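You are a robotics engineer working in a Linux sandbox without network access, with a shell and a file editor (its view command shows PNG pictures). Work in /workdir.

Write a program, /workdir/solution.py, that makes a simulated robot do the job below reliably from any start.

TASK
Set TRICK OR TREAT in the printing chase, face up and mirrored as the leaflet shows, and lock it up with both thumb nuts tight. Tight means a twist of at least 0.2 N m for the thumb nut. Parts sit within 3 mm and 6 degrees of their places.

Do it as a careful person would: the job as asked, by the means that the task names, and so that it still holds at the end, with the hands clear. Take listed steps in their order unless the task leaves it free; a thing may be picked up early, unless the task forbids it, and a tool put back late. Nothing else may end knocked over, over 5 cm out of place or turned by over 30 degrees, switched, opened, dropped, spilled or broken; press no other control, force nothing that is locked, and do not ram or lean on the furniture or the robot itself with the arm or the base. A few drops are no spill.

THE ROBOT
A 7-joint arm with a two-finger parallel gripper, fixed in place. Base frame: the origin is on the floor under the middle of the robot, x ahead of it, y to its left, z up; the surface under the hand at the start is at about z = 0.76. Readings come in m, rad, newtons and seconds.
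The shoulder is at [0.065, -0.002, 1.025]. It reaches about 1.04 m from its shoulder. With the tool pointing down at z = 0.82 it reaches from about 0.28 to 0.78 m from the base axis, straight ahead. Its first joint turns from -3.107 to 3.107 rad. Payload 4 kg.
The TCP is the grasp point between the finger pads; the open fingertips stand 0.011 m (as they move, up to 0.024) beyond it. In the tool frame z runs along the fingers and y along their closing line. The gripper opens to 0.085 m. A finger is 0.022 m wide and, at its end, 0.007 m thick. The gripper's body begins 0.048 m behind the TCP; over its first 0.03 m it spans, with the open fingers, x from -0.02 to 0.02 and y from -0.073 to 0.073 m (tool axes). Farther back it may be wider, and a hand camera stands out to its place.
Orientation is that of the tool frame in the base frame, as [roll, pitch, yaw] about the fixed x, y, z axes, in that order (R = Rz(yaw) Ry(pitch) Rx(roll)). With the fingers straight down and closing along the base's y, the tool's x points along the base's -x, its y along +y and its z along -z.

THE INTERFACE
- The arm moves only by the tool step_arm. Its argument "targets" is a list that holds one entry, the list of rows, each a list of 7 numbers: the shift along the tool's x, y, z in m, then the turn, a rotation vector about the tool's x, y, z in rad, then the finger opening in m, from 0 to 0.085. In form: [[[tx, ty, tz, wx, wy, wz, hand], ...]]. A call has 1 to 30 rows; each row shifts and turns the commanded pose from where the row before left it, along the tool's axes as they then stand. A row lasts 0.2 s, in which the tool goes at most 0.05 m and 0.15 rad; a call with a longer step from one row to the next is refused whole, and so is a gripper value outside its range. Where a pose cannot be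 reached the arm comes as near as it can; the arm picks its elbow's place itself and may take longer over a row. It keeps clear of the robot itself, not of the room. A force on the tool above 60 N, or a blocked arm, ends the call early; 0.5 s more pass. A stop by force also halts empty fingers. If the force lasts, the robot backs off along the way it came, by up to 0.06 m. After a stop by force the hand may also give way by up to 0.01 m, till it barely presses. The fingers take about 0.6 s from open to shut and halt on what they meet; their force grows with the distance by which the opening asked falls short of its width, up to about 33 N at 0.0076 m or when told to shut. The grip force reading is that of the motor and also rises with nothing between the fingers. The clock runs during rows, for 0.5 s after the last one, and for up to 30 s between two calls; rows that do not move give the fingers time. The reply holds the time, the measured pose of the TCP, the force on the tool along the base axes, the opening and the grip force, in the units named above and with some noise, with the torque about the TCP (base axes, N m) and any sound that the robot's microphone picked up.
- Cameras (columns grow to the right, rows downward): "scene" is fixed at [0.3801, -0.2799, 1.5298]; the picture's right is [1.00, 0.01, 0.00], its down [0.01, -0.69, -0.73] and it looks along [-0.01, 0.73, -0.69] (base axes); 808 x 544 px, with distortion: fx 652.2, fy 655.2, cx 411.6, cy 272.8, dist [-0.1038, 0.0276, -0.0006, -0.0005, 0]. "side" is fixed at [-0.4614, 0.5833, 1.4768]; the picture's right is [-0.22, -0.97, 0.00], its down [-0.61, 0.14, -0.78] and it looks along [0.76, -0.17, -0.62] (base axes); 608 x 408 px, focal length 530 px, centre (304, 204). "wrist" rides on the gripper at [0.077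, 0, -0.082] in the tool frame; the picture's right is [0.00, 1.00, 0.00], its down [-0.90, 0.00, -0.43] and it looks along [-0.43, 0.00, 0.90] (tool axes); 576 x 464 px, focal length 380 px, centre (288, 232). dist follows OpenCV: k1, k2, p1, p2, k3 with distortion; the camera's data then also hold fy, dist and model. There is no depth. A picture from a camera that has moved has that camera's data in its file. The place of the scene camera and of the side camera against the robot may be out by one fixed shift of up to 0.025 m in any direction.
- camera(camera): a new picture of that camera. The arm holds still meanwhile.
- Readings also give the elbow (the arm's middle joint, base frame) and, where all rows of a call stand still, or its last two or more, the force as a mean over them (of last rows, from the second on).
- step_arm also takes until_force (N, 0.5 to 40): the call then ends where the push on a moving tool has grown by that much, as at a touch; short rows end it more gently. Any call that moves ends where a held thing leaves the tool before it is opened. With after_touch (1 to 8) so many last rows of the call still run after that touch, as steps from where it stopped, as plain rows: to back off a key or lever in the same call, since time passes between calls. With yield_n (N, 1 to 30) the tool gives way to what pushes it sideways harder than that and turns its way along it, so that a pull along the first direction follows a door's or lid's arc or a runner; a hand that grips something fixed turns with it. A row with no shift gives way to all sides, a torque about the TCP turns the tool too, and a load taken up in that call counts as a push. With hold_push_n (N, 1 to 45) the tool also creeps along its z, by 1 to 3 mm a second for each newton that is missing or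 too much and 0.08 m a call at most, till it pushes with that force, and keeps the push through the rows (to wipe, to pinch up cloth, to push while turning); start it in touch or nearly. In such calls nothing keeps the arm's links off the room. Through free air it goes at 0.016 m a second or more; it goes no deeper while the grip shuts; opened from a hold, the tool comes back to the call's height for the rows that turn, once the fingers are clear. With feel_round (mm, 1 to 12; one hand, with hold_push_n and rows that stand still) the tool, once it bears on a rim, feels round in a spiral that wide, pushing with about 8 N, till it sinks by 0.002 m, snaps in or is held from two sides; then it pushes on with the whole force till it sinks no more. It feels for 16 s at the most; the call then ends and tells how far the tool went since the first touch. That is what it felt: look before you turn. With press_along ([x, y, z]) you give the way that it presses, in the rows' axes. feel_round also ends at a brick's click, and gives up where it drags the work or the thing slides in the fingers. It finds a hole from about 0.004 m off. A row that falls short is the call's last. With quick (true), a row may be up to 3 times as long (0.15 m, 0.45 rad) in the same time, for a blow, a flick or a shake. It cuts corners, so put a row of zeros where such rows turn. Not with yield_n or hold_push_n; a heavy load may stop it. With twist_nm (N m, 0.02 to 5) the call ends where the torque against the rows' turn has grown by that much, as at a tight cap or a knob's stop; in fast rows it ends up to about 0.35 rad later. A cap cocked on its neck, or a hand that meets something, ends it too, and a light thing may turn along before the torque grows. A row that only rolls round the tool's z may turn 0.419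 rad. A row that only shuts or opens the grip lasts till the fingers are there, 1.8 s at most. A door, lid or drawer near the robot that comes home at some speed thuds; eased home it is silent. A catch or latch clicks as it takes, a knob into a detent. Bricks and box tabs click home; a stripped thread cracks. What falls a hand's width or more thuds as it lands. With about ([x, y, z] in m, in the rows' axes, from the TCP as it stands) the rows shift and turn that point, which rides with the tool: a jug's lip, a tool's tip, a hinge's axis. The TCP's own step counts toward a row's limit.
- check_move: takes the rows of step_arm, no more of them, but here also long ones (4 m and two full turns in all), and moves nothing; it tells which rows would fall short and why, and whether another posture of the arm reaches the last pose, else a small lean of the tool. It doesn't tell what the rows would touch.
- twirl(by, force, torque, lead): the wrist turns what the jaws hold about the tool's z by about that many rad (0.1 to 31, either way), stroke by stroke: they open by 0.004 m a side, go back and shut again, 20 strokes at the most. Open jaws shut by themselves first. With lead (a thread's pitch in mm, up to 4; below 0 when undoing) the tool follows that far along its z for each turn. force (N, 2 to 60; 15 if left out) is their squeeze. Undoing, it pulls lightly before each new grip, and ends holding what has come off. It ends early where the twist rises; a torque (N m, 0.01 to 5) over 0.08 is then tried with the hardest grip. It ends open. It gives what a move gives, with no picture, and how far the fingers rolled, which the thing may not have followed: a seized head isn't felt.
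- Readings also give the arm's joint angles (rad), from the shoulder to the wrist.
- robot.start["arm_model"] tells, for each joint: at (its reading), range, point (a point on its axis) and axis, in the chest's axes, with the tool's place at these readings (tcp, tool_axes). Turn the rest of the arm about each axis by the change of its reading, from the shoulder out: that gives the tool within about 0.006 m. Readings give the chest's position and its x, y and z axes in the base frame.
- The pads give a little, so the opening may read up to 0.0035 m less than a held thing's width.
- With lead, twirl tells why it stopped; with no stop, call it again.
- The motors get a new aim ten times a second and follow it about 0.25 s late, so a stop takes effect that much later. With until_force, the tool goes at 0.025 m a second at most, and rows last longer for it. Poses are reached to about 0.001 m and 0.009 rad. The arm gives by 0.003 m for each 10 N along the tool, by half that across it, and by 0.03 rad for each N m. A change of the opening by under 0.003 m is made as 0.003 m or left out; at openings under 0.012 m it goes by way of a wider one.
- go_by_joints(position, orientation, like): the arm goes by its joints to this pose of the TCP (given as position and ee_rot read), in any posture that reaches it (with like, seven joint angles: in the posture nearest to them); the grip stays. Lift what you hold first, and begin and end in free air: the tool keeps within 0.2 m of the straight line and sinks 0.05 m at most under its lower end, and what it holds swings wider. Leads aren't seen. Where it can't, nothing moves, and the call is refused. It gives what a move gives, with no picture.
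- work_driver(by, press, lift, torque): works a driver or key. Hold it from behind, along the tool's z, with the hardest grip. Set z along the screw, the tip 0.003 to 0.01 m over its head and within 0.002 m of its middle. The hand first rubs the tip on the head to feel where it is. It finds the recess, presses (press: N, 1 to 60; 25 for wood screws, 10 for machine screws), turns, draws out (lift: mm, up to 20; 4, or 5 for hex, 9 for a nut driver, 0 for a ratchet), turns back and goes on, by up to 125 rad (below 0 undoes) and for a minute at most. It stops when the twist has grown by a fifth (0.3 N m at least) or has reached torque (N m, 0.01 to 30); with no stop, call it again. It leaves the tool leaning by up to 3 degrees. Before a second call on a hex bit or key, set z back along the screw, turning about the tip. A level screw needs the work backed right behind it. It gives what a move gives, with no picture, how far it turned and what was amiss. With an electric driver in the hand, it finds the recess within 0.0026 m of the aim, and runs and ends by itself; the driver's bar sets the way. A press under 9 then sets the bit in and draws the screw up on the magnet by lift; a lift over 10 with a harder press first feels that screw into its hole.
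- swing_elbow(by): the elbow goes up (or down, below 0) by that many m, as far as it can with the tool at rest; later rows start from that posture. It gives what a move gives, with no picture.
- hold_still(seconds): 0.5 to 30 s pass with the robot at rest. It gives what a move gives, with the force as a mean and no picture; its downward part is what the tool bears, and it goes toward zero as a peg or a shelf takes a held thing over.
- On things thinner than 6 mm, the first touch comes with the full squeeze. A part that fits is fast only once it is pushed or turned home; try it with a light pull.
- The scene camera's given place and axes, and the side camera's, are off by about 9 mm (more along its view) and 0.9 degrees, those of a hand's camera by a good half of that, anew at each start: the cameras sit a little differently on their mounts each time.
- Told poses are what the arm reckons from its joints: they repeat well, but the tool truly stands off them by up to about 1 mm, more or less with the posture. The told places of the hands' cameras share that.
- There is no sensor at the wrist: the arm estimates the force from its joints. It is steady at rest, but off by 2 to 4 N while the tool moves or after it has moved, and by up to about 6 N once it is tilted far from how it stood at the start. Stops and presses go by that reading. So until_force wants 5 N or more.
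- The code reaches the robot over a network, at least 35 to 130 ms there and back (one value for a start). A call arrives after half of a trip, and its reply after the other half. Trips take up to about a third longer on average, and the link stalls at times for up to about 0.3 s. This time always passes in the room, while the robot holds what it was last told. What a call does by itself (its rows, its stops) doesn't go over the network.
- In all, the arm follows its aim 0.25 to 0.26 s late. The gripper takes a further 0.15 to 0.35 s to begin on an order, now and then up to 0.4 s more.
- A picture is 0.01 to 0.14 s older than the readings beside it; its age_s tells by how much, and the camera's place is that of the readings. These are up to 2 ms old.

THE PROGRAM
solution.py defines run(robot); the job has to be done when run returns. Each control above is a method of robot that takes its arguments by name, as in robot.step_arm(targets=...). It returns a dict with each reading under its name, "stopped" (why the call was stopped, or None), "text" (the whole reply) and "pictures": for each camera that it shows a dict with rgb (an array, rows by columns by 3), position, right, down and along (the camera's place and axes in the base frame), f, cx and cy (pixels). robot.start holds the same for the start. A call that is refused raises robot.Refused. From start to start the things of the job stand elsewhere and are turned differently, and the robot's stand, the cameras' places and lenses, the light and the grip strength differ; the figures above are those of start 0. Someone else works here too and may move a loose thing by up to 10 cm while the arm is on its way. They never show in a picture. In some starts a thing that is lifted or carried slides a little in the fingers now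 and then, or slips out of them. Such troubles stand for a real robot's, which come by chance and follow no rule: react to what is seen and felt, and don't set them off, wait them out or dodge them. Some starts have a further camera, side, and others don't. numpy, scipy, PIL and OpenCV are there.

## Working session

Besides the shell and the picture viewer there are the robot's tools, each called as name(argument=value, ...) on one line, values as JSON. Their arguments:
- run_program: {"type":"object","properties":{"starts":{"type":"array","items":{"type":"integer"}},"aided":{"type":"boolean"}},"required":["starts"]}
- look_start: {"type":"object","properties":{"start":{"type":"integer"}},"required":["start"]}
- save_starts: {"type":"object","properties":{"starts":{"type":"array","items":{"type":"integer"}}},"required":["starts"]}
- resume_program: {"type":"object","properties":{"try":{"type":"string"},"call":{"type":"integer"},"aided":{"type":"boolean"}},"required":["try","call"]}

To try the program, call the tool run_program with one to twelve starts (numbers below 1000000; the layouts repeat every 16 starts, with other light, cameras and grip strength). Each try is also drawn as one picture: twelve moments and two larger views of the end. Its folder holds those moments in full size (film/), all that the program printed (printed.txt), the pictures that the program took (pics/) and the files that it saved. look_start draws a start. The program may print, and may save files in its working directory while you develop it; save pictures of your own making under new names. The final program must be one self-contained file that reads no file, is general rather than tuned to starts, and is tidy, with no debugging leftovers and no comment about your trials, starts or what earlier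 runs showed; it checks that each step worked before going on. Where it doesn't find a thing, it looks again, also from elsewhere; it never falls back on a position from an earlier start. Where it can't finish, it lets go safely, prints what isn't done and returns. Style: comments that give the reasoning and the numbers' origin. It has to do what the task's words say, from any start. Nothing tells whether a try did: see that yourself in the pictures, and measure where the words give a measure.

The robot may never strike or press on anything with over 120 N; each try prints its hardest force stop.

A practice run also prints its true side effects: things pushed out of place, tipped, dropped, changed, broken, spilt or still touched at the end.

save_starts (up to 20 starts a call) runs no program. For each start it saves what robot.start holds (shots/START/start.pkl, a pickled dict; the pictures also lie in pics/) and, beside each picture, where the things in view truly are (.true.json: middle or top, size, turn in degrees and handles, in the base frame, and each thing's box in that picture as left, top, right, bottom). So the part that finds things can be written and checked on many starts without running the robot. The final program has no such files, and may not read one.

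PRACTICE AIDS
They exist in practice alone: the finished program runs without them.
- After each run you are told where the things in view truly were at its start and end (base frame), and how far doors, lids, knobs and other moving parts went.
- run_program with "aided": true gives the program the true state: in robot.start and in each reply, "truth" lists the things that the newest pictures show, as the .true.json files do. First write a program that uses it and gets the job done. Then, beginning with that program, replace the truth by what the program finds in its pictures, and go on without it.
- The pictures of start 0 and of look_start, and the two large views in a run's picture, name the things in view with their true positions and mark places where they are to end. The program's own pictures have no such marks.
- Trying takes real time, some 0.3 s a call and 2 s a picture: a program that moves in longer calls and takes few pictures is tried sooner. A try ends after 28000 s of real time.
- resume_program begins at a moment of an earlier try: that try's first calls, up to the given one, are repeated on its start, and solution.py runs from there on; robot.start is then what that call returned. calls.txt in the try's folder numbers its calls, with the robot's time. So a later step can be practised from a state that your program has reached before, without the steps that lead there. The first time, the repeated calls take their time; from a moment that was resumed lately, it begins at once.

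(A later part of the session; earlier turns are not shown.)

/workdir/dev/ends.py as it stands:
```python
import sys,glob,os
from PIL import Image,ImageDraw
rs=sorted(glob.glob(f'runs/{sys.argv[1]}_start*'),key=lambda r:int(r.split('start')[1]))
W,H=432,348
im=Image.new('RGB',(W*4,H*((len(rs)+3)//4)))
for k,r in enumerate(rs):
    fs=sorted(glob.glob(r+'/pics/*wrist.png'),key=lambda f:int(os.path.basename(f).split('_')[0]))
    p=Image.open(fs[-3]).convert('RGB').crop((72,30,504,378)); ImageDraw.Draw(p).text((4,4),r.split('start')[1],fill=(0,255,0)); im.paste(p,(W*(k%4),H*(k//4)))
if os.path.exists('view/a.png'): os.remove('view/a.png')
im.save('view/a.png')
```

run_program(starts=[200002,211208,222411,233615,244814,256009,267204,278407,289610,300812,312013,323206], aided=false)

```text
start 200002: the program ran to its end; ended at 1469 s after 588 calls; force stops 0; side effects: none; picture: runs/037_start200002/film.png
truly, at the start (base frame, m): spacing bar middle [0.667, 0.318, 0.772], turned 158.0 degrees; spacing bar middle [0.485, 0.224, 0.773], turned 135.0 degrees; wood letter block middle [0.267, 0.48, 0.778], turned 16.0 degrees; wood letter block middle [0.109, 0.659, 0.778], turned 147.0 degrees; wood letter block middle [0.208, 0.461, 0.778], turned 180.0 degrees; wood letter block middle [0.542, 0.247, 0.778], turned -69.0 degrees; wood letter block middle [0.443, 0.527, 0.778], turned 167.0 degrees; pumpkin block middle [0.272, 0.366, 0.775], turned -142.0 degrees; wood letter block middle [0.044, 0.665, 0.772], turned -53.0 degrees; wood letter block middle [0.673, 0.185, 0.776], turned 22.0 degrees; bat block middle [0.274, 0.591, 0.778], turned -103.0 degrees; wood letter block middle [0.069, 0.711, 0.772], turned 149.0 degrees;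 wood letter block middle [0.27, 0.662, 0.778], turned -126.0 degrees; wood letter block middle [0.423, 0.295, 0.778], turned 107.0 degrees; wood letter block middle [0.282, 0.719, 0.772], turned -64.0 degrees; wood letter block middle [0.377, 0.591, 0.778], turned 102.0 degrees
truly, at the end (base frame, m): spacing bar middle [0.359, 0.422, 0.78], turned 135.0 degrees; spacing bar middle [0.391, 0.455, 0.78], turned -45.0 degrees; wood letter block middle [0.381, 0.498, 0.788], turned -45.0 degrees; wood letter block middle [0.396, 0.483, 0.788], turned -45.0 degrees; wood letter block middle [0.408, 0.471, 0.788], turned -45.0 degrees; wood letter block middle [0.365, 0.449, 0.788], turned -45.0 degrees; wood letter block middle [0.37, 0.377, 0.788], turned -45.0 degrees; pumpkin block middle [0.349, 0.465, 0.788], turned -45.0 degrees; wood letter block middle [0.421, 0.459, 0.788], turned -45.0 degrees; wood letter block middle [0.381, 0.433, 0.788], turned 135.0 degrees; bat block middle [0.4, 0.414, 0.788], turned -45.0 degrees; wood letter block middle [0.435, 0.444, 0.788], turned -45.0 degrees; wood letter block middle [0.328, 0.419, 0.788], turned -45.0 degrees; wood letter block middle [0.341, 0.406, 0.788], turned -44.0 degrees; wood letter block middle [0.355, 0.393, 0.788], turned -45.0 degrees; wood letter block middle [0.313, 0.433, 0.788], turned -45.0 degrees
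The forme is set and locked up.

start 211208: the program ran to its end; ended at 1896 s after 823 calls; force stops 0; side effects: none; picture: runs/037_start211208/film.png
truly, at the start (base frame, m): spacing bar middle [0.58, -0.15, 0.773], turned -90.0 degrees; spacing bar middle [0.656, -0.197, 0.773], turned -151.0 degrees; wood letter block middle [0.703, 0.322, 0.775], turned -126.0 degrees; wood letter block middle [0.52, 0.318, 0.778], turned 3.0 degrees; wood letter block middle [0.703, 0.451, 0.772], turned 20.0 degrees; wood letter block middle [0.577, -0.058, 0.778], turned 67.0 degrees; wood letter block middle [0.702, 0.143, 0.775], turned -94.0 degrees; pumpkin block middle [0.684, -0.129, 0.778], turned -82.0 degrees; wood letter block middle [0.571, 0.328, 0.778], turned 74.0 degrees; wood letter block middle [0.562, -0.238, 0.778], turned -143.0 degrees; bat block middle [0.697, 0.065, 0.776], turned -100.0 degrees; wood letter block middle [0.622, 0.379, 0.778], turned -42.0 degrees; wood letter block middle [0.474, 0.307, 0.778], turned 118.0 degrees; wood letter block middle [0.462, -0.151, 0.778], turned -160.0 degrees; wood letter block middle [0.609, 0.541, 0.772], turned -35.0 degrees; wood letter block middle [0.544, -0.116, 0.778], turned -26.0 degrees
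truly, at the end (base frame, m): spacing bar middle [0.6, 0.146, 0.78], turned -90.0 degrees; spacing bar middle [0.553, 0.146, 0.78], turned 90.0 degrees; wood letter block middle [0.623, 0.183, 0.788], turned -90.0 degrees; wood letter block middle [0.623, 0.162, 0.788], turned -90.0 degrees; wood letter block middle [0.623, 0.145, 0.788], turned 90.0 degrees; wood letter block middle [0.576, 0.159, 0.788], turned -90.0 degrees; wood letter block middle [0.529, 0.106, 0.788], turned -90.0 degrees; pumpkin block middle [0.576, 0.183, 0.788], turned -90.0 degrees; wood letter block middle [0.623, 0.127, 0.788], turned -90.0 degrees; wood letter block middle [0.576, 0.137, 0.788], turned -90.0 degrees; bat block middle [0.576, 0.111, 0.788], turned -90.0 degrees; wood letter block middle [0.622, 0.106, 0.788], turned -90.0 degrees; wood letter block middle [0.53, 0.165, 0.788], turned -90.0 degrees; wood letter block middle [0.529, 0.146, 0.788], turned -90.0 degrees; wood letter block middle [0.529, 0.127, 0.788], turned -90.0 degrees; wood letter block middle [0.529, 0.185, 0.788], turned -90.0 degrees
Trying again: the part slipped out of the fingers.
Trying again: the part slipped out of the fingers.
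The forme is set and locked up.

start 222411: the program ran to its end; ended at 1523 s after 637 calls; force stops 0; side effects: none; picture: runs/037_start222411/film.png
truly, at the start (base frame, m): spacing bar middle [0.577, -0.068, 0.773], turned 9.0 degrees; spacing bar middle [0.672, -0.052, 0.773], turned -98.0 degrees; wood letter block middle [0.466, 0.183, 0.778], turned 158.0 degrees; wood letter block middle [0.467, 0.443, 0.778], turned -173.0 degrees; wood letter block middle [0.515, 0.559, 0.775], turned -28.0 degrees; wood letter block middle [0.456, -0.034, 0.777], turned -137.0 degrees; wood letter block middle [0.57, 0.297, 0.778], turned 158.0 degrees; pumpkin block middle [0.588, -0.005, 0.778], turned 20.0 degrees; wood letter block middle [0.455, 0.4, 0.776], turned 86.0 degrees; wood letter block middle [0.688, 0.235, 0.778], turned -168.0 degrees; bat block middle [0.63, 0.071, 0.778], turned -110.0 degrees; wood letter block middle [0.618, 0.398, 0.778], turned 0.0 degrees; wood letter block middle [0.698, 0.379, 0.776], turned -121.0 degrees; wood letter block middle [0.682, -0.183, 0.778], turned -80.0 degrees; wood letter block middle [0.461, 0.091, 0.778], turned 66.0 degrees; wood letter block middle [0.58, 0.053, 0.778], turned -76.0 degrees
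truly, at the end (base frame, m): spacing bar middle [0.598, 0.193, 0.78], turned -90.0 degrees; spacing bar middle [0.552, 0.193, 0.78], turned 90.0 degrees; wood letter block middle [0.622, 0.231, 0.788], turned -90.0 degrees; wood letter block middle [0.622, 0.21, 0.788], turned -90.0 degrees; wood letter block middle [0.622, 0.193, 0.788], turned 90.0 degrees; wood letter block middle [0.575, 0.207, 0.788], turned -90.0 degrees; wood letter block middle [0.528, 0.234, 0.788], turned -90.0 degrees; pumpkin block middle [0.575, 0.231, 0.788], turned -90.0 degrees; wood letter block middle [0.528, 0.176, 0.788], turned -90.0 degrees; wood letter block middle [0.575, 0.185, 0.788], turned -90.0 degrees; bat block middle [0.575, 0.159, 0.788], turned -90.0 degrees; wood letter block middle [0.621, 0.154, 0.788], turned -90.0 degrees; wood letter block middle [0.528, 0.213, 0.788], turned -90.0 degrees; wood letter block middle [0.528, 0.195, 0.788], turned -90.0 degrees; wood letter block middle [0.622, 0.175, 0.788], turned -90.0 degrees; wood letter block middle [0.527, 0.155, 0.788], turned -90.0 degrees
Trying again: the part slipped out of the fingers.
The forme is set and locked up.

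start 233615: the program ran to its end; ended at 1617 s after 672 calls; force stops 0; side effects: none; picture: runs/037_start233615/film.png
truly, at the start (base frame, m): spacing bar middle [0.72, 0.187, 0.773], turned 119.0 degrees; spacing bar middle [0.686, 0.297, 0.773], turned 36.0 degrees; wood letter block middle [0.388, 0.597, 0.776], turned 111.0 degrees; wood letter block middle [0.332, 0.564, 0.778], turned -53.0 degrees; wood letter block middle [0.45, 0.237, 0.778], turned -39.0 degrees; wood letter block middle [0.567, 0.404, 0.778], turned 94.0 degrees; wood letter block middle [0.532, 0.457, 0.775], turned -30.0 degrees; pumpkin block middle [0.438, 0.55, 0.776], turned 63.0 degrees; wood letter block middle [0.252, 0.7, 0.778], turned 117.0 degrees; wood letter block middle [0.744, 0.242, 0.776], turned 3.0 degrees; bat block middle [0.306, 0.603, 0.778], turned -122.0 degrees; wood letter block middle [0.266, 0.448, 0.778], turned -15.0 degrees; wood letter block middle [0.189, 0.517, 0.778], turned 43.0 degrees; wood letter block middle [0.54, 0.328, 0.778], turned 179.0 degrees; wood letter block middle [0.474, 0.512, 0.776], turned -53.0 degrees; wood letter block middle [0.305, 0.338, 0.776], turned 128.0 degrees
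truly, at the end (base frame, m): spacing bar middle [0.428, 0.419, 0.78], turned 135.0 degrees; spacing bar middle [0.394, 0.386, 0.78], turned 135.0 degrees; wood letter block middle [0.417, 0.462, 0.788], turned -45.0 degrees; wood letter block middle [0.432, 0.447, 0.788], turned -45.0 degrees; wood letter block middle [0.444, 0.435, 0.788], turned 135.0 degrees; wood letter block middle [0.401, 0.413, 0.788], turned -45.0 degrees; wood letter block middle [0.405, 0.342, 0.788], turned -45.0 degrees; pumpkin block middle [0.384, 0.429, 0.788], turned -45.0 degrees; wood letter block middle [0.457, 0.423, 0.788], turned -45.0 degrees; wood letter block middle [0.417, 0.397, 0.788], turned -45.0 degrees; bat block middle [0.435, 0.378, 0.788], turned -45.0 degrees; wood letter block middle [0.471, 0.408, 0.788], turned -45.0 degrees; wood letter block middle [0.364, 0.384, 0.788], turned -45.0 degrees; wood letter block middle [0.377, 0.37, 0.788], turned -45.0 degrees; wood letter block middle [0.39, 0.357, 0.788], turned -45.0 degrees; wood letter block middle [0.349, 0.398, 0.788], turned -45.0 degrees
The forme is set and locked up.

start 244814: the program ran to its end; ended at 1850 s after 787 calls; force stops 0; side effects: none; picture: runs/037_start244814/film.png
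truly, at the start (base frame, m): spacing bar middle [0.628, 0.204, 0.772], turned 17.0 degrees; spacing bar middle [0.425, 0.301, 0.773], turned -40.0 degrees; wood letter block middle [0.371, 0.366, 0.778], turned 66.0 degrees; wood letter block middle [0.12, 0.75, 0.778], turned -77.0 degrees; wood letter block middle [0.404, 0.658, 0.775], turned -49.0 degrees; wood letter block middle [0.533, 0.375, 0.778], turned 10.0 degrees; wood letter block middle [0.225, 0.844, 0.774], turned -154.0 degrees; pumpkin block middle [0.621, 0.356, 0.778], turned -70.0 degrees; wood letter block middle [0.171, 0.665, 0.778], turned -96.0 degrees; wood letter block middle [0.687, 0.349, 0.778], turned -21.0 degrees; bat block middle [0.246, 0.539, 0.778], turned 156.0 degrees; wood letter block middle [0.286, 0.735, 0.778], turned -5.0 degrees; wood letter block middle [0.562, 0.511, 0.773], turned -146.0 degrees; wood letter block middle [0.713, 0.267, 0.772], turned 75.0 degrees; wood letter block middle [0.109, 0.648, 0.778], turned 67.0 degrees; wood letter block middle [0.438, 0.405, 0.778], turned 151.0 degrees
truly, at the end (base frame, m): spacing bar middle [0.359, 0.493, 0.78], turned 135.0 degrees; spacing bar middle [0.392, 0.526, 0.78], turned 135.0 degrees; wood letter block middle [0.382, 0.569, 0.788], turned -45.0 degrees; wood letter block middle [0.398, 0.554, 0.788], turned -45.0 degrees; wood letter block middle [0.409, 0.542, 0.788], turned 135.0 degrees; wood letter block middle [0.366, 0.519, 0.788], turned -45.0 degrees; wood letter block middle [0.371, 0.449, 0.788], turned -45.0 degrees; pumpkin block middle [0.35, 0.536, 0.788], turned -45.0 degrees; wood letter block middle [0.356, 0.463, 0.788], turned -45.0 degrees; wood letter block middle [0.382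, 0.503, 0.788], turned 135.0 degrees; bat block middle [0.4, 0.485, 0.788], turned -45.0 degrees; wood letter block middle [0.314, 0.504, 0.788], turned -45.0 degrees; wood letter block middle [0.329, 0.49, 0.788], turned -45.0 degrees; wood letter block middle [0.342, 0.476, 0.788], turned -45.0 degrees; wood letter block middle [0.422, 0.529, 0.788], turned -45.0 degrees; wood letter block middle [0.437, 0.514, 0.788], turned -45.0 degrees
The forme is set and locked up.

start 256009: the program ran to its end; ended at 2054 s after 888 calls; force stops 0; side effects: none; picture: runs/037_start256009/film.png
truly, at the start (base frame, m): spacing bar middle [0.655, 0.247, 0.773], turned -155.0 degrees; spacing bar middle [0.642, 0.362, 0.772], turned -161.0 degrees; wood letter block middle [0.045, 0.68, 0.778], turned 133.0 degrees; wood letter block middle [0.392, 0.617, 0.769], turned -156.0 degrees; wood letter block middle [0.147, 0.611, 0.778], turned -140.0 degrees; wood letter block middle [0.477, 0.319, 0.778], turned 94.0 degrees; wood letter block middle [0.187, 0.722, 0.778], turned -177.0 degrees; pumpkin block middle [0.554, 0.218, 0.778], turned -160.0 degrees; wood letter block middle [0.258, 0.73, 0.776], turned 153.0 degrees; wood letter block middle [0.539, 0.459, 0.775], turned -169.0 degrees; bat block middle [0.162, 0.829, 0.772], turned 76.0 degrees; wood letter block middle [0.239, 0.413, 0.778], turned 107.0 degrees; wood letter block middle [0.477, 0.486, 0.778], turned -139.0 degrees; wood letter block middle [0.575, 0.114, 0.772], turned 63.0 degrees; wood letter block middle [0.17, 0.547, 0.778], turned -150.0 degrees; wood letter block middle [0.482, 0.206, 0.778], turned 62.0 degrees
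truly, at the end (base frame, m): spacing bar middle [0.356, 0.491, 0.78], turned 135.0 degrees; spacing bar middle [0.323, 0.458, 0.78], turned -45.0 degrees; wood letter block middle [0.347, 0.534, 0.788], turned -45.0 degrees; wood letter block middle [0.361, 0.519, 0.788], turned -45.0 degrees; wood letter block middle [0.373, 0.507, 0.788], turned 135.0 degrees; wood letter block middle [0.386, 0.494, 0.788], turned -45.0 degrees; wood letter block middle [0.334, 0.413, 0.788], turned -45.0 degrees; pumpkin block middle [0.313, 0.501, 0.788], turned -45.0 degrees; wood letter block middle [0.319, 0.428, 0.788], turned -45.0 degrees; wood letter block middle [0.346, 0.468, 0.788], turned -45.0 degrees; bat block middle [0.364, 0.449, 0.788], turned -45.0 degrees; wood letter block middle [0.279, 0.47, 0.788], turned -45.0 degrees; wood letter block middle [0.293, 0.456, 0.788], turned -45.0 degrees; wood letter block middle [0.306, 0.442, 0.788], turned -45.0 degrees; wood letter block middle [0.33, 0.484, 0.788], turned -46.0 degrees; wood letter block middle [0.4, 0.479, 0.788], turned -45.0 degrees
Trying again: the part slipped out of the fingers.
Trying again: the part slipped out of the fingers.
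Trying again: the part slipped out of the fingers.
The forme is set and locked up.

start 267204: the program ran to its end; ended at 1920 s after 807 calls; force stops 0; side effects: none; picture: runs/037_start267204/film.png
truly, at the start (base frame, m): spacing bar middle [0.689, -0.063, 0.773], turned -180.0 degrees; spacing bar middle [0.806, 0.048, 0.773], turned 101.0 degrees; wood letter block middle [0.261, 0.388, 0.778], turned 137.0 degrees; wood letter block middle [0.532, 0.321, 0.778], turned -67.0 degrees; wood letter block middle [0.34, 0.557, 0.772], turned 105.0 degrees; wood letter block middle [0.906, 0.007, 0.776], turned 141.0 degrees; wood letter block middle [0.367, 0.274, 0.778], turned 67.0 degrees; pumpkin block middle [0.689, 0.056, 0.778], turned 73.0 degrees; wood letter block middle [0.482, 0.418, 0.778], turned -140.0 degrees; wood letter block middle [0.761, -0.033, 0.778], turned 9.0 degrees; bat block middle [0.687, 0.224, 0.777], turned -114.0 degrees; wood letter block middle [0.394, 0.487, 0.778], turned -157.0 degrees; wood letter block middle [0.601, 0.313, 0.776], turned -28.0 degrees; wood letter block middle [0.823, -0.102, 0.775], turned 23.0 degrees; wood letter block middle [0.219, 0.413, 0.772], turned -33.0 degrees; wood letter block middle [0.482, 0.271, 0.778], turned 170.0 degrees
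truly, at the end (base frame, m): spacing bar middle [0.569, 0.207, 0.78], turned -45.0 degrees; spacing bar middle [0.536, 0.174, 0.78], turned -45.0 degrees; wood letter block middle [0.559, 0.25, 0.788], turned -45.0 degrees; wood letter block middle [0.574, 0.235, 0.788], turned -45.0 degrees; wood letter block middle [0.585, 0.223, 0.788], turned 135.0 degrees; wood letter block middle [0.532, 0.145, 0.788], turned -44.0 degrees; wood letter block middle [0.613, 0.195, 0.788], turned -45.0 degrees; pumpkin block middle [0.525, 0.217, 0.788], turned -45.0 degrees; wood letter block middle [0.542, 0.2, 0.788], turned -45.0 degrees; wood letter block middle [0.558, 0.184, 0.788], turned 135.0 degrees; bat block middle [0.576, 0.166, 0.788], turned -46.0 degrees; wood letter block middle [0.546, 0.129, 0.788], turned -45.0 degrees; wood letter block middle [0.505, 0.172, 0.788], turned -45.0 degrees; wood letter block middle [0.518, 0.158, 0.788], turned -45.0 degrees; wood letter block middle [0.598, 0.21, 0.788], turned -45.0 degrees; wood letter block middle [0.49, 0.186, 0.788], turned -45.0 degrees
The forme is set and locked up.

start 278407: the program ran to its end; ended at 1745 s after 748 calls; force stops 0; side effects: none; picture: runs/037_start278407/film.png
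truly, at the start (base frame, m): spacing bar middle [0.722, 0.2, 0.767], turned -45.0 degrees; spacing bar middle [0.521, 0.062, 0.773], turned 140.0 degrees; wood letter block middle [0.234, 0.443, 0.772], turned -68.0 degrees; wood letter block middle [0.26, 0.345, 0.778], turned -172.0 degrees; wood letter block middle [0.341, 0.529, 0.772], turned -93.0 degrees; wood letter block middle [0.694, -0.096, 0.778], turned -157.0 degrees; wood letter block middle [0.38, 0.272, 0.778], turned -145.0 degrees; pumpkin block middle [0.665, 0.256, 0.775], turned -2.0 degrees; wood letter block middle [0.434, 0.464, 0.778], turned -169.0 degrees; wood letter block middle [0.767, -0.074, 0.778], turned 143.0 degrees; bat block middle [0.458, 0.116, 0.777], turned -59.0 degrees; wood letter block middle [0.348, 0.342, 0.778], turned 161.0 degrees; wood letter block middle [0.412, 0.397, 0.778], turned 28.0 degrees; wood letter block middle [0.689, 0.067, 0.778], turned 136.0 degrees; wood letter block middle [0.402, 0.198, 0.778], turned 111.0 degrees; wood letter block middle [0.803, 0.125, 0.772], turned -135.0 degrees
truly, at the end (base frame, m): spacing bar middle [0.536, 0.174, 0.78], turned -45.0 degrees; spacing bar middle [0.568, 0.208, 0.781], turned -45.0 degrees; wood letter block middle [0.558, 0.25, 0.788], turned -45.0 degrees; wood letter block middle [0.573, 0.235, 0.788], turned -45.0 degrees; wood letter block middle [0.585, 0.224, 0.788], turned -45.0 degrees; wood letter block middle [0.532, 0.145, 0.788], turned -45.0 degrees; wood letter block middle [0.49, 0.186, 0.788], turned -45.0 degrees; pumpkin block middle [0.526, 0.218, 0.788], turned -45.0 degrees; wood letter block middle [0.598, 0.211, 0.788], turned -45.0 degrees; wood letter block middle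 [0.558, 0.185, 0.788], turned -45.0 degrees; bat block middle [0.577, 0.167, 0.788], turned -45.0 degrees; wood letter block middle [0.547, 0.13, 0.788], turned -45.0 degrees; wood letter block middle [0.505, 0.172, 0.788], turned -45.0 degrees; wood letter block middle [0.518, 0.159, 0.788], turned -45.0 degrees; wood letter block middle [0.542, 0.201, 0.788], turned -45.0 degrees; wood letter block middle [0.613, 0.196, 0.788], turned -45.0 degrees
The forme is set and locked up.

start 289610: the program ran to its end; ended at 1870 s after 773 calls; force stops 0; side effects: none; picture: runs/037_start289610/film.png
truly, at the start (base frame, m): spacing bar middle [0.391, 0.31, 0.773], turned 28.0 degrees; spacing bar middle [0.532, 0.352, 0.773], turned -58.0 degrees; wood letter block middle [0.265, 0.376, 0.776], turned 125.0 degrees; wood letter block middle [0.203, 0.566, 0.778], turned 11.0 degrees; wood letter block middle [0.215, 0.677, 0.778], turned 113.0 degrees; wood letter block middle [0.635, 0.366, 0.772], turned -170.0 degrees; wood letter block middle [0.424, 0.593, 0.77], turned -134.0 degrees; pumpkin block middle [0.596, 0.214, 0.772], turned 42.0 degrees; wood letter block middle [0.042, 0.804, 0.772], turned -10.0 degrees; wood letter block middle [0.496, 0.436, 0.778], turned -68.0 degrees; bat block middle [0.229, 0.756, 0.776], turned -84.0 degrees; wood letter block middle [0.187, 0.467, 0.778], turned 113.0 degrees; wood letter block middle [0.098, 0.648, 0.778], turned -104.0 degrees; wood letter block middle [0.506, 0.312, 0.778], turned -110.0 degrees; wood letter block middle [0.043, 0.634, 0.778], turned 126.0 degrees; wood letter block middle [0.456, 0.211, 0.778], turned 56.0 degrees
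truly, at the end (base frame, m): spacing bar middle [0.288, 0.491, 0.78], turned 135.0 degrees; spacing bar middle [0.322, 0.524, 0.78], turned 135.0 degrees; wood letter block middle [0.311, 0.567, 0.788], turned -45.0 degrees; wood letter block middle [0.326, 0.552, 0.788], turned -45.0 degrees; wood letter block middle [0.338, 0.54, 0.788], turned 135.0 degrees; wood letter block middle [0.295, 0.517, 0.788], turned -45.0 degrees; wood letter block middle [0.299, 0.447, 0.788], turned -45.0 degrees; pumpkin block middle [0.278, 0.534, 0.788], turned -45.0 degrees; wood letter block middle [0.284, 0.461, 0.788], turned -45.0 degrees; wood letter block middle [0.311, 0.501, 0.788], turned 135.0 degrees; bat block middle [0.329, 0.483, 0.788], turned -45.0 degrees; wood letter block middle [0.366, 0.512, 0.788], turned -45.0 degrees; wood letter block middle [0.258, 0.488, 0.788], turned -45.0 degrees; wood letter block middle [0.271, 0.475, 0.788], turned -45.0 degrees; wood letter block middle [0.351, 0.527, 0.788], turned -45.0 degrees; wood letter block middle [0.243, 0.503, 0.788], turned -45.0 degrees
Trying again: the C isn't lying as it was.
The forme is set and locked up.

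start 300812: the program ran to its end; ended at 1662 s after 687 calls; force stops 0; side effects: none; picture: runs/037_start300812/film.png
truly, at the start (base frame, m): spacing bar middle [0.467, -0.056, 0.773], turned -63.0 degrees; spacing bar middle [0.597, -0.121, 0.773], turned 48.0 degrees; wood letter block middle [0.652, 0.263, 0.775], turned 74.0 degrees; wood letter block middle [0.452, 0.399, 0.778], turned -131.0 degrees; wood letter block middle [0.478, 0.339, 0.778], turned -93.0 degrees; wood letter block middle [0.584, 0.041, 0.778], turned 75.0 degrees; wood letter block middle [0.51, 0.294, 0.778], turned 22.0 degrees; pumpkin block middle [0.45, 0.068, 0.778], turned -167.0 degrees; wood letter block middle [0.405, 0.502, 0.777], turned -76.0 degrees; wood letter block middle [0.628, -0.244, 0.772], turned -90.0 degrees; bat block middle [0.656, 0.391, 0.775], turned -83.0 degrees; wood letter block middle [0.626, 0.501, 0.778], turned -100.0 degrees; wood letter block middle [0.541, 0.41, 0.778], turned -155.0 degrees; wood letter block middle [0.412, -0.151, 0.778], turned -142.0 degrees; wood letter block middle [0.553, 0.586, 0.772], turned 93.0 degrees; wood letter block middle [0.663, -0.042, 0.77], turned 167.0 degrees
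truly, at the end (base frame, m): spacing bar middle [0.548, 0.193, 0.78], turned -90.0 degrees; spacing bar middle [0.501, 0.193, 0.78], turned -90.0 degrees; wood letter block middle [0.571, 0.231, 0.788], turned -90.0 degrees; wood letter block middle [0.571, 0.209, 0.788], turned -90.0 degrees; wood letter block middle [0.571, 0.193, 0.788], turned 90.0 degrees; wood letter block middle [0.524, 0.207, 0.788], turned -90.0 degrees; wood letter block middle [0.571, 0.154, 0.788], turned -90.0 degrees; pumpkin block middle [0.524, 0.23, 0.788], turned -90.0 degrees; wood letter block middle [0.478, 0.175, 0.788], turned -90.0 degrees; wood letter block middle [0.524, 0.184, 0.788], turned -90.0 degrees; bat block middle [0.525, 0.158, 0.788], turned -90.0 degrees; wood letter block middle [0.478, 0.233, 0.788], turned -90.0 degrees; wood letter block middle [0.478, 0.212, 0.788], turned -90.0 degrees; wood letter block middle [0.478, 0.194, 0.788], turned -90.0 degrees; wood letter block middle [0.571, 0.175, 0.788], turned -90.0 degrees; wood letter block middle [0.478, 0.154, 0.788], turned -90.0 degrees
The forme is set and locked up.

start 312013: the program ran to its end; ended at 1629 s after 687 calls; force stops 0; side effects: none; picture: runs/037_start312013/film.png
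truly, at the start (base frame, m): spacing bar middle [0.588, 0.146, 0.772], turned 122.0 degrees; spacing bar middle [0.685, 0.271, 0.773], turned -9.0 degrees; wood letter block middle [0.261, 0.555, 0.778], turned 95.0 degrees; wood letter block middle [0.466, 0.494, 0.778], turned 72.0 degrees; wood letter block middle [0.309, 0.663, 0.778], turned 37.0 degrees; wood letter block middle [0.515, 0.45, 0.778], turned -43.0 degrees; wood letter block middle [0.455, 0.558, 0.77], turned 49.0 degrees; pumpkin block middle [0.482, 0.348, 0.778], turned -3.0 degrees; wood letter block middle [0.148, 0.587, 0.778], turned -12.0 degrees; wood letter block middle [0.441, 0.276, 0.778], turned 27.0 degrees; bat block middle [0.309, 0.6, 0.778], turned -45.0 degrees; wood letter block middle [0.156, 0.831, 0.772], turned -176.0 degrees; wood letter block middle [0.212, 0.446, 0.778], turned -120.0 degrees; wood letter block middle [0.581, 0.415, 0.772], turned -108.0 degrees; wood letter block middle [0.073, 0.602, 0.778], turned 8.0 degrees; wood letter block middle [0.412, 0.571, 0.776], turned 143.0 degrees
truly, at the end (base frame, m): spacing bar middle [0.356, 0.49, 0.78], turned -45.0 degrees; spacing bar middle [0.323, 0.456, 0.78], turned 135.0 degrees; wood letter block middle [0.346, 0.533, 0.788], turned -45.0 degrees; wood letter block middle [0.361, 0.518, 0.788], turned -45.0 degrees; wood letter block middle [0.373, 0.506, 0.788], turned 135.0 degrees; wood letter block middle [0.33, 0.483, 0.788], turned -45.0 degrees; wood letter block middle [0.334, 0.412, 0.788], turned -45.0 degrees; pumpkin block middle [0.313, 0.5, 0.788], turned -45.0 degrees; wood letter block middle [0.386, 0.493, 0.788], turned -45.0 degrees; wood letter block middle [0.346, 0.467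, 0.788], turned -45.0 degrees; bat block middle [0.364, 0.449, 0.788], turned -45.0 degrees; wood letter block middle [0.401, 0.478, 0.788], turned -45.0 degrees; wood letter block middle [0.293, 0.454, 0.788], turned -45.0 degrees; wood letter block middle [0.306, 0.441, 0.788], turned -45.0 degrees; wood letter block middle [0.319, 0.427, 0.788], turned -45.0 degrees; wood letter block middle [0.278, 0.468, 0.788], turned -45.0 degrees
The forme is set and locked up.

start 323206: the program ran to its end; ended at 1859 s after 755 calls; force stops 0; side effects: none; picture: runs/037_start323206/film.png
truly, at the start (base frame, m): spacing bar middle [0.498, 0.201, 0.773], turned 48.0 degrees; spacing bar middle [0.591, 0.41, 0.772], turned 34.0 degrees; wood letter block middle [0.178, 0.646, 0.778], turned 176.0 degrees; wood letter block middle [0.15, 0.567, 0.778], turned -149.0 degrees; wood letter block middle [0.296, 0.632, 0.778], turned -40.0 degrees; wood letter block middle [0.476, 0.252, 0.778], turned -46.0 degrees; wood letter block middle [0.01, 0.666, 0.778], turned -170.0 degrees; pumpkin block middle [0.367, 0.303, 0.778], turned 165.0 degrees; wood letter block middle [0.23, 0.588, 0.778], turned 49.0 degrees; wood letter block middle [0.216, 0.429, 0.777], turned 99.0 degrees; bat block middle [0.412, 0.578, 0.776], turned 23.0 degrees; wood letter block middle [0.036, 0.779, 0.77], turned -51.0 degrees; wood letter block middle [0.22, 0.696, 0.778], turned -32.0 degrees; wood letter block middle [0.655, 0.33, 0.776], turned -95.0 degrees; wood letter block middle [0.131, 0.661, 0.778], turned -52.0 degrees; wood letter block middle [0.467, 0.401, 0.778], turned 122.0 degrees
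truly, at the end (base frame, m): spacing bar middle [0.288, 0.492, 0.78], turned -45.0 degrees; spacing bar middle [0.321, 0.525, 0.78], turned -45.0 degrees; wood letter block middle [0.311, 0.568, 0.788], turned -45.0 degrees; wood letter block middle [0.326, 0.553, 0.788], turned -45.0 degrees; wood letter block middle [0.338, 0.541, 0.788], turned 135.0 degrees; wood letter block middle [0.35, 0.528, 0.788], turned -45.0 degrees; wood letter block middle [0.366, 0.513, 0.788], turned -45.0 degrees; pumpkin block middle [0.278, 0.535, 0.788], turned -45.0 degrees; wood letter block middle [0.284, 0.463, 0.788], turned -45.0 degrees; wood letter block middle [0.31, 0.502, 0.788], turned -45.0 degrees; bat block middle [0.329, 0.484, 0.788], turned -45.0 degrees; wood letter block middle [0.299, 0.448, 0.788], turned -45.0 degrees; wood letter block middle [0.258, 0.49, 0.788], turned -45.0 degrees; wood letter block middle [0.27, 0.476, 0.788], turned -45.0 degrees; wood letter block middle [0.295, 0.518, 0.788], turned -45.0 degrees; wood letter block middle [0.243, 0.504, 0.788], turned -45.0 degrees
Trying again: the fingers shut to 20 mm, not 30.
The forme is set and locked up.
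```

```bash
cd /workdir && python3 dev/ends.py 037; for r in runs/036_start* runs/037_start*; do echo -n "$(grep -c twirl $r/calls.txt) "; done
```

```text
10 10 10 10 10 11 10 10 10 10 10 10 10 10 10 10 10 10 10 10 10 10 10 10 
```

View /workdir/view/a.png

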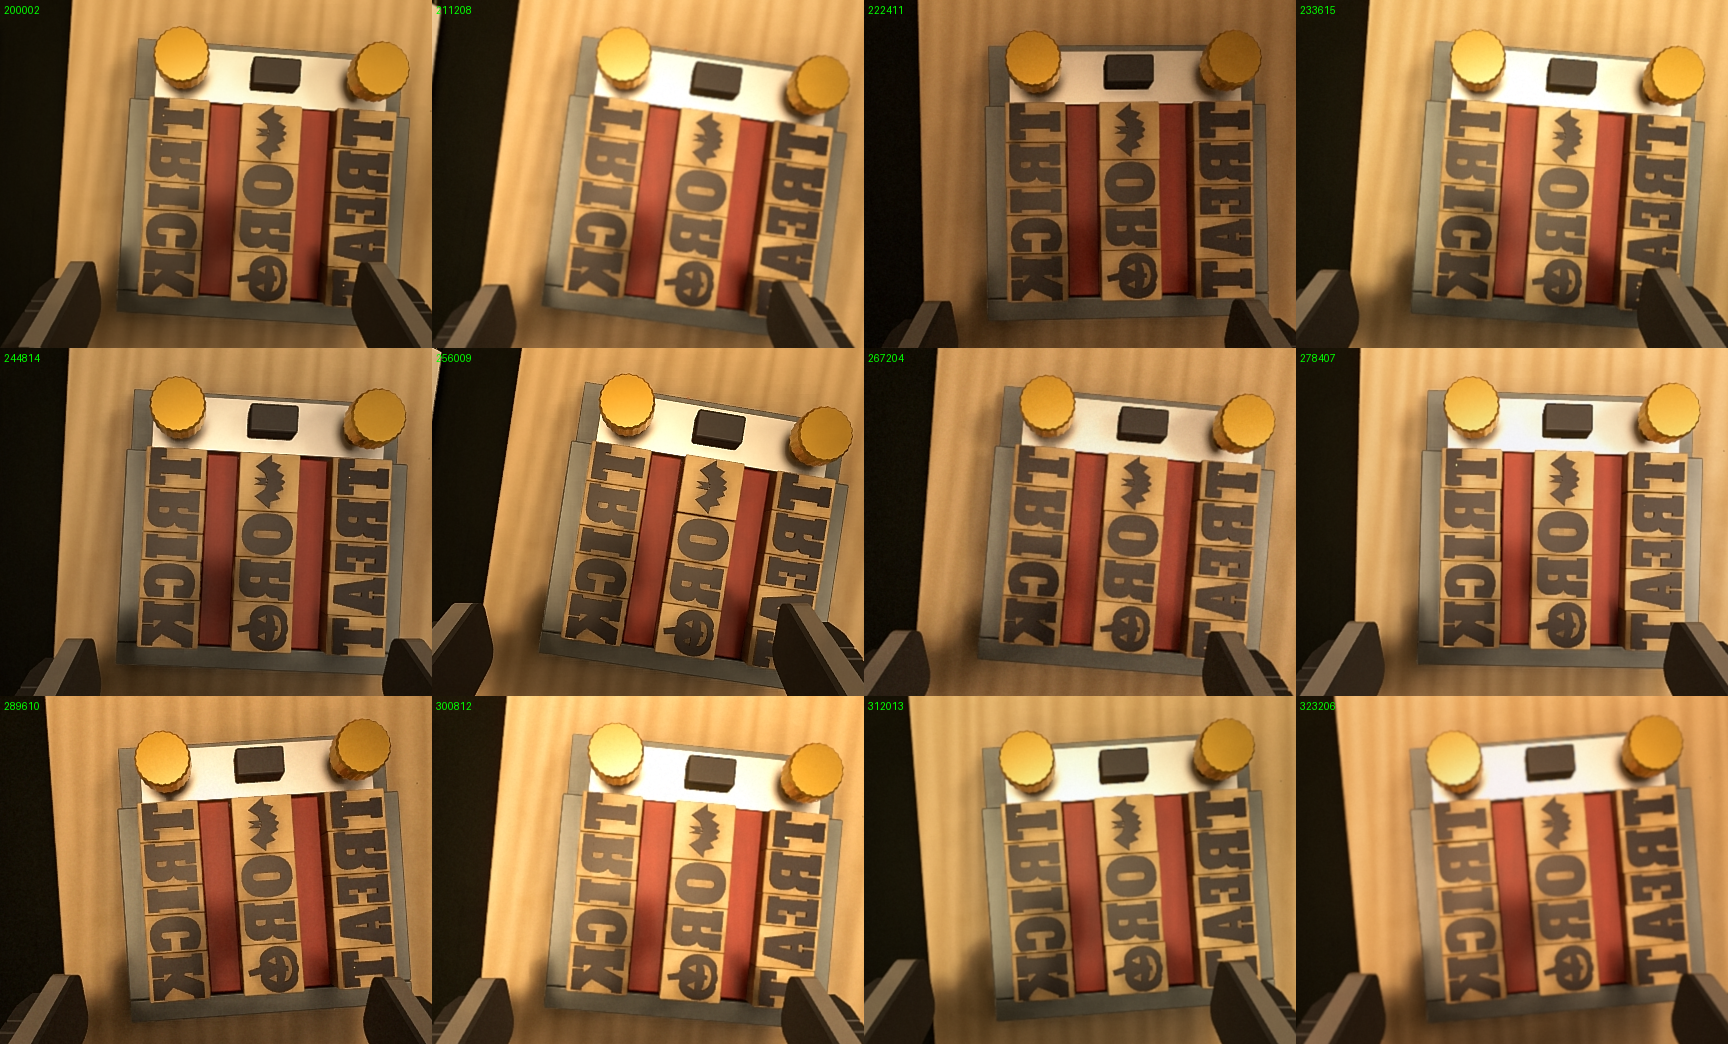

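```bash
cd /workdir && cmp solution.py runs/037_start323206/solution.py && cmp solution.py runs/036_start31006/solution.py && echo same; cat runs/03[67]_start*/printed.txt | sed -E "s/the (\w+) isn't lying/the part isn't lying/; s/shut to .*/shut too far/" | sort | uniq -c; grep -l slipped runs/03[67]_start*/printed.txt | wc -l; for r in runs/03[67]_start*; do echo $(( ${r##*start} % 16 )); done | sort -nu | wc -l; tail -16 solution.py
```

```text
same
     24 The forme is set and locked up.
      2 Trying again: the fingers shut too far
      1 Trying again: the nut has slid too far in the fingers.
      7 Trying again: the part isn't lying as it was.
     12 Trying again: the part slipped out of the fingers.
7
16
            self.arm.feel_down(shifted(self.arm.target, -0.2 * Z), 0)
            self.let_go(0.012)
        self.arm.move(shifted(self.arm.target, 0.05 * Z), step=0.005, until_force=15)


def run(robot):
    job = Job(robot)
    try:
        job.survey()
        job.work()
        print("The forme is set and locked up.")
    except Failed as failure:
        left = [slot.name for index, slot in enumerate(job.forme) if index not in job.done]
        print(f"Not finished: {failure}. Still to do: {', '.join(left)}.")
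    with contextlib.suppress(Failed):
        job.retire()
```

```bash
cd /workdir && cmp solution.py bak/final_036.py && echo identical && python3 -m py_compile solution.py && echo compiles && wc -l solution.py
```

```text
identical
compiles
2186 solution.py
```

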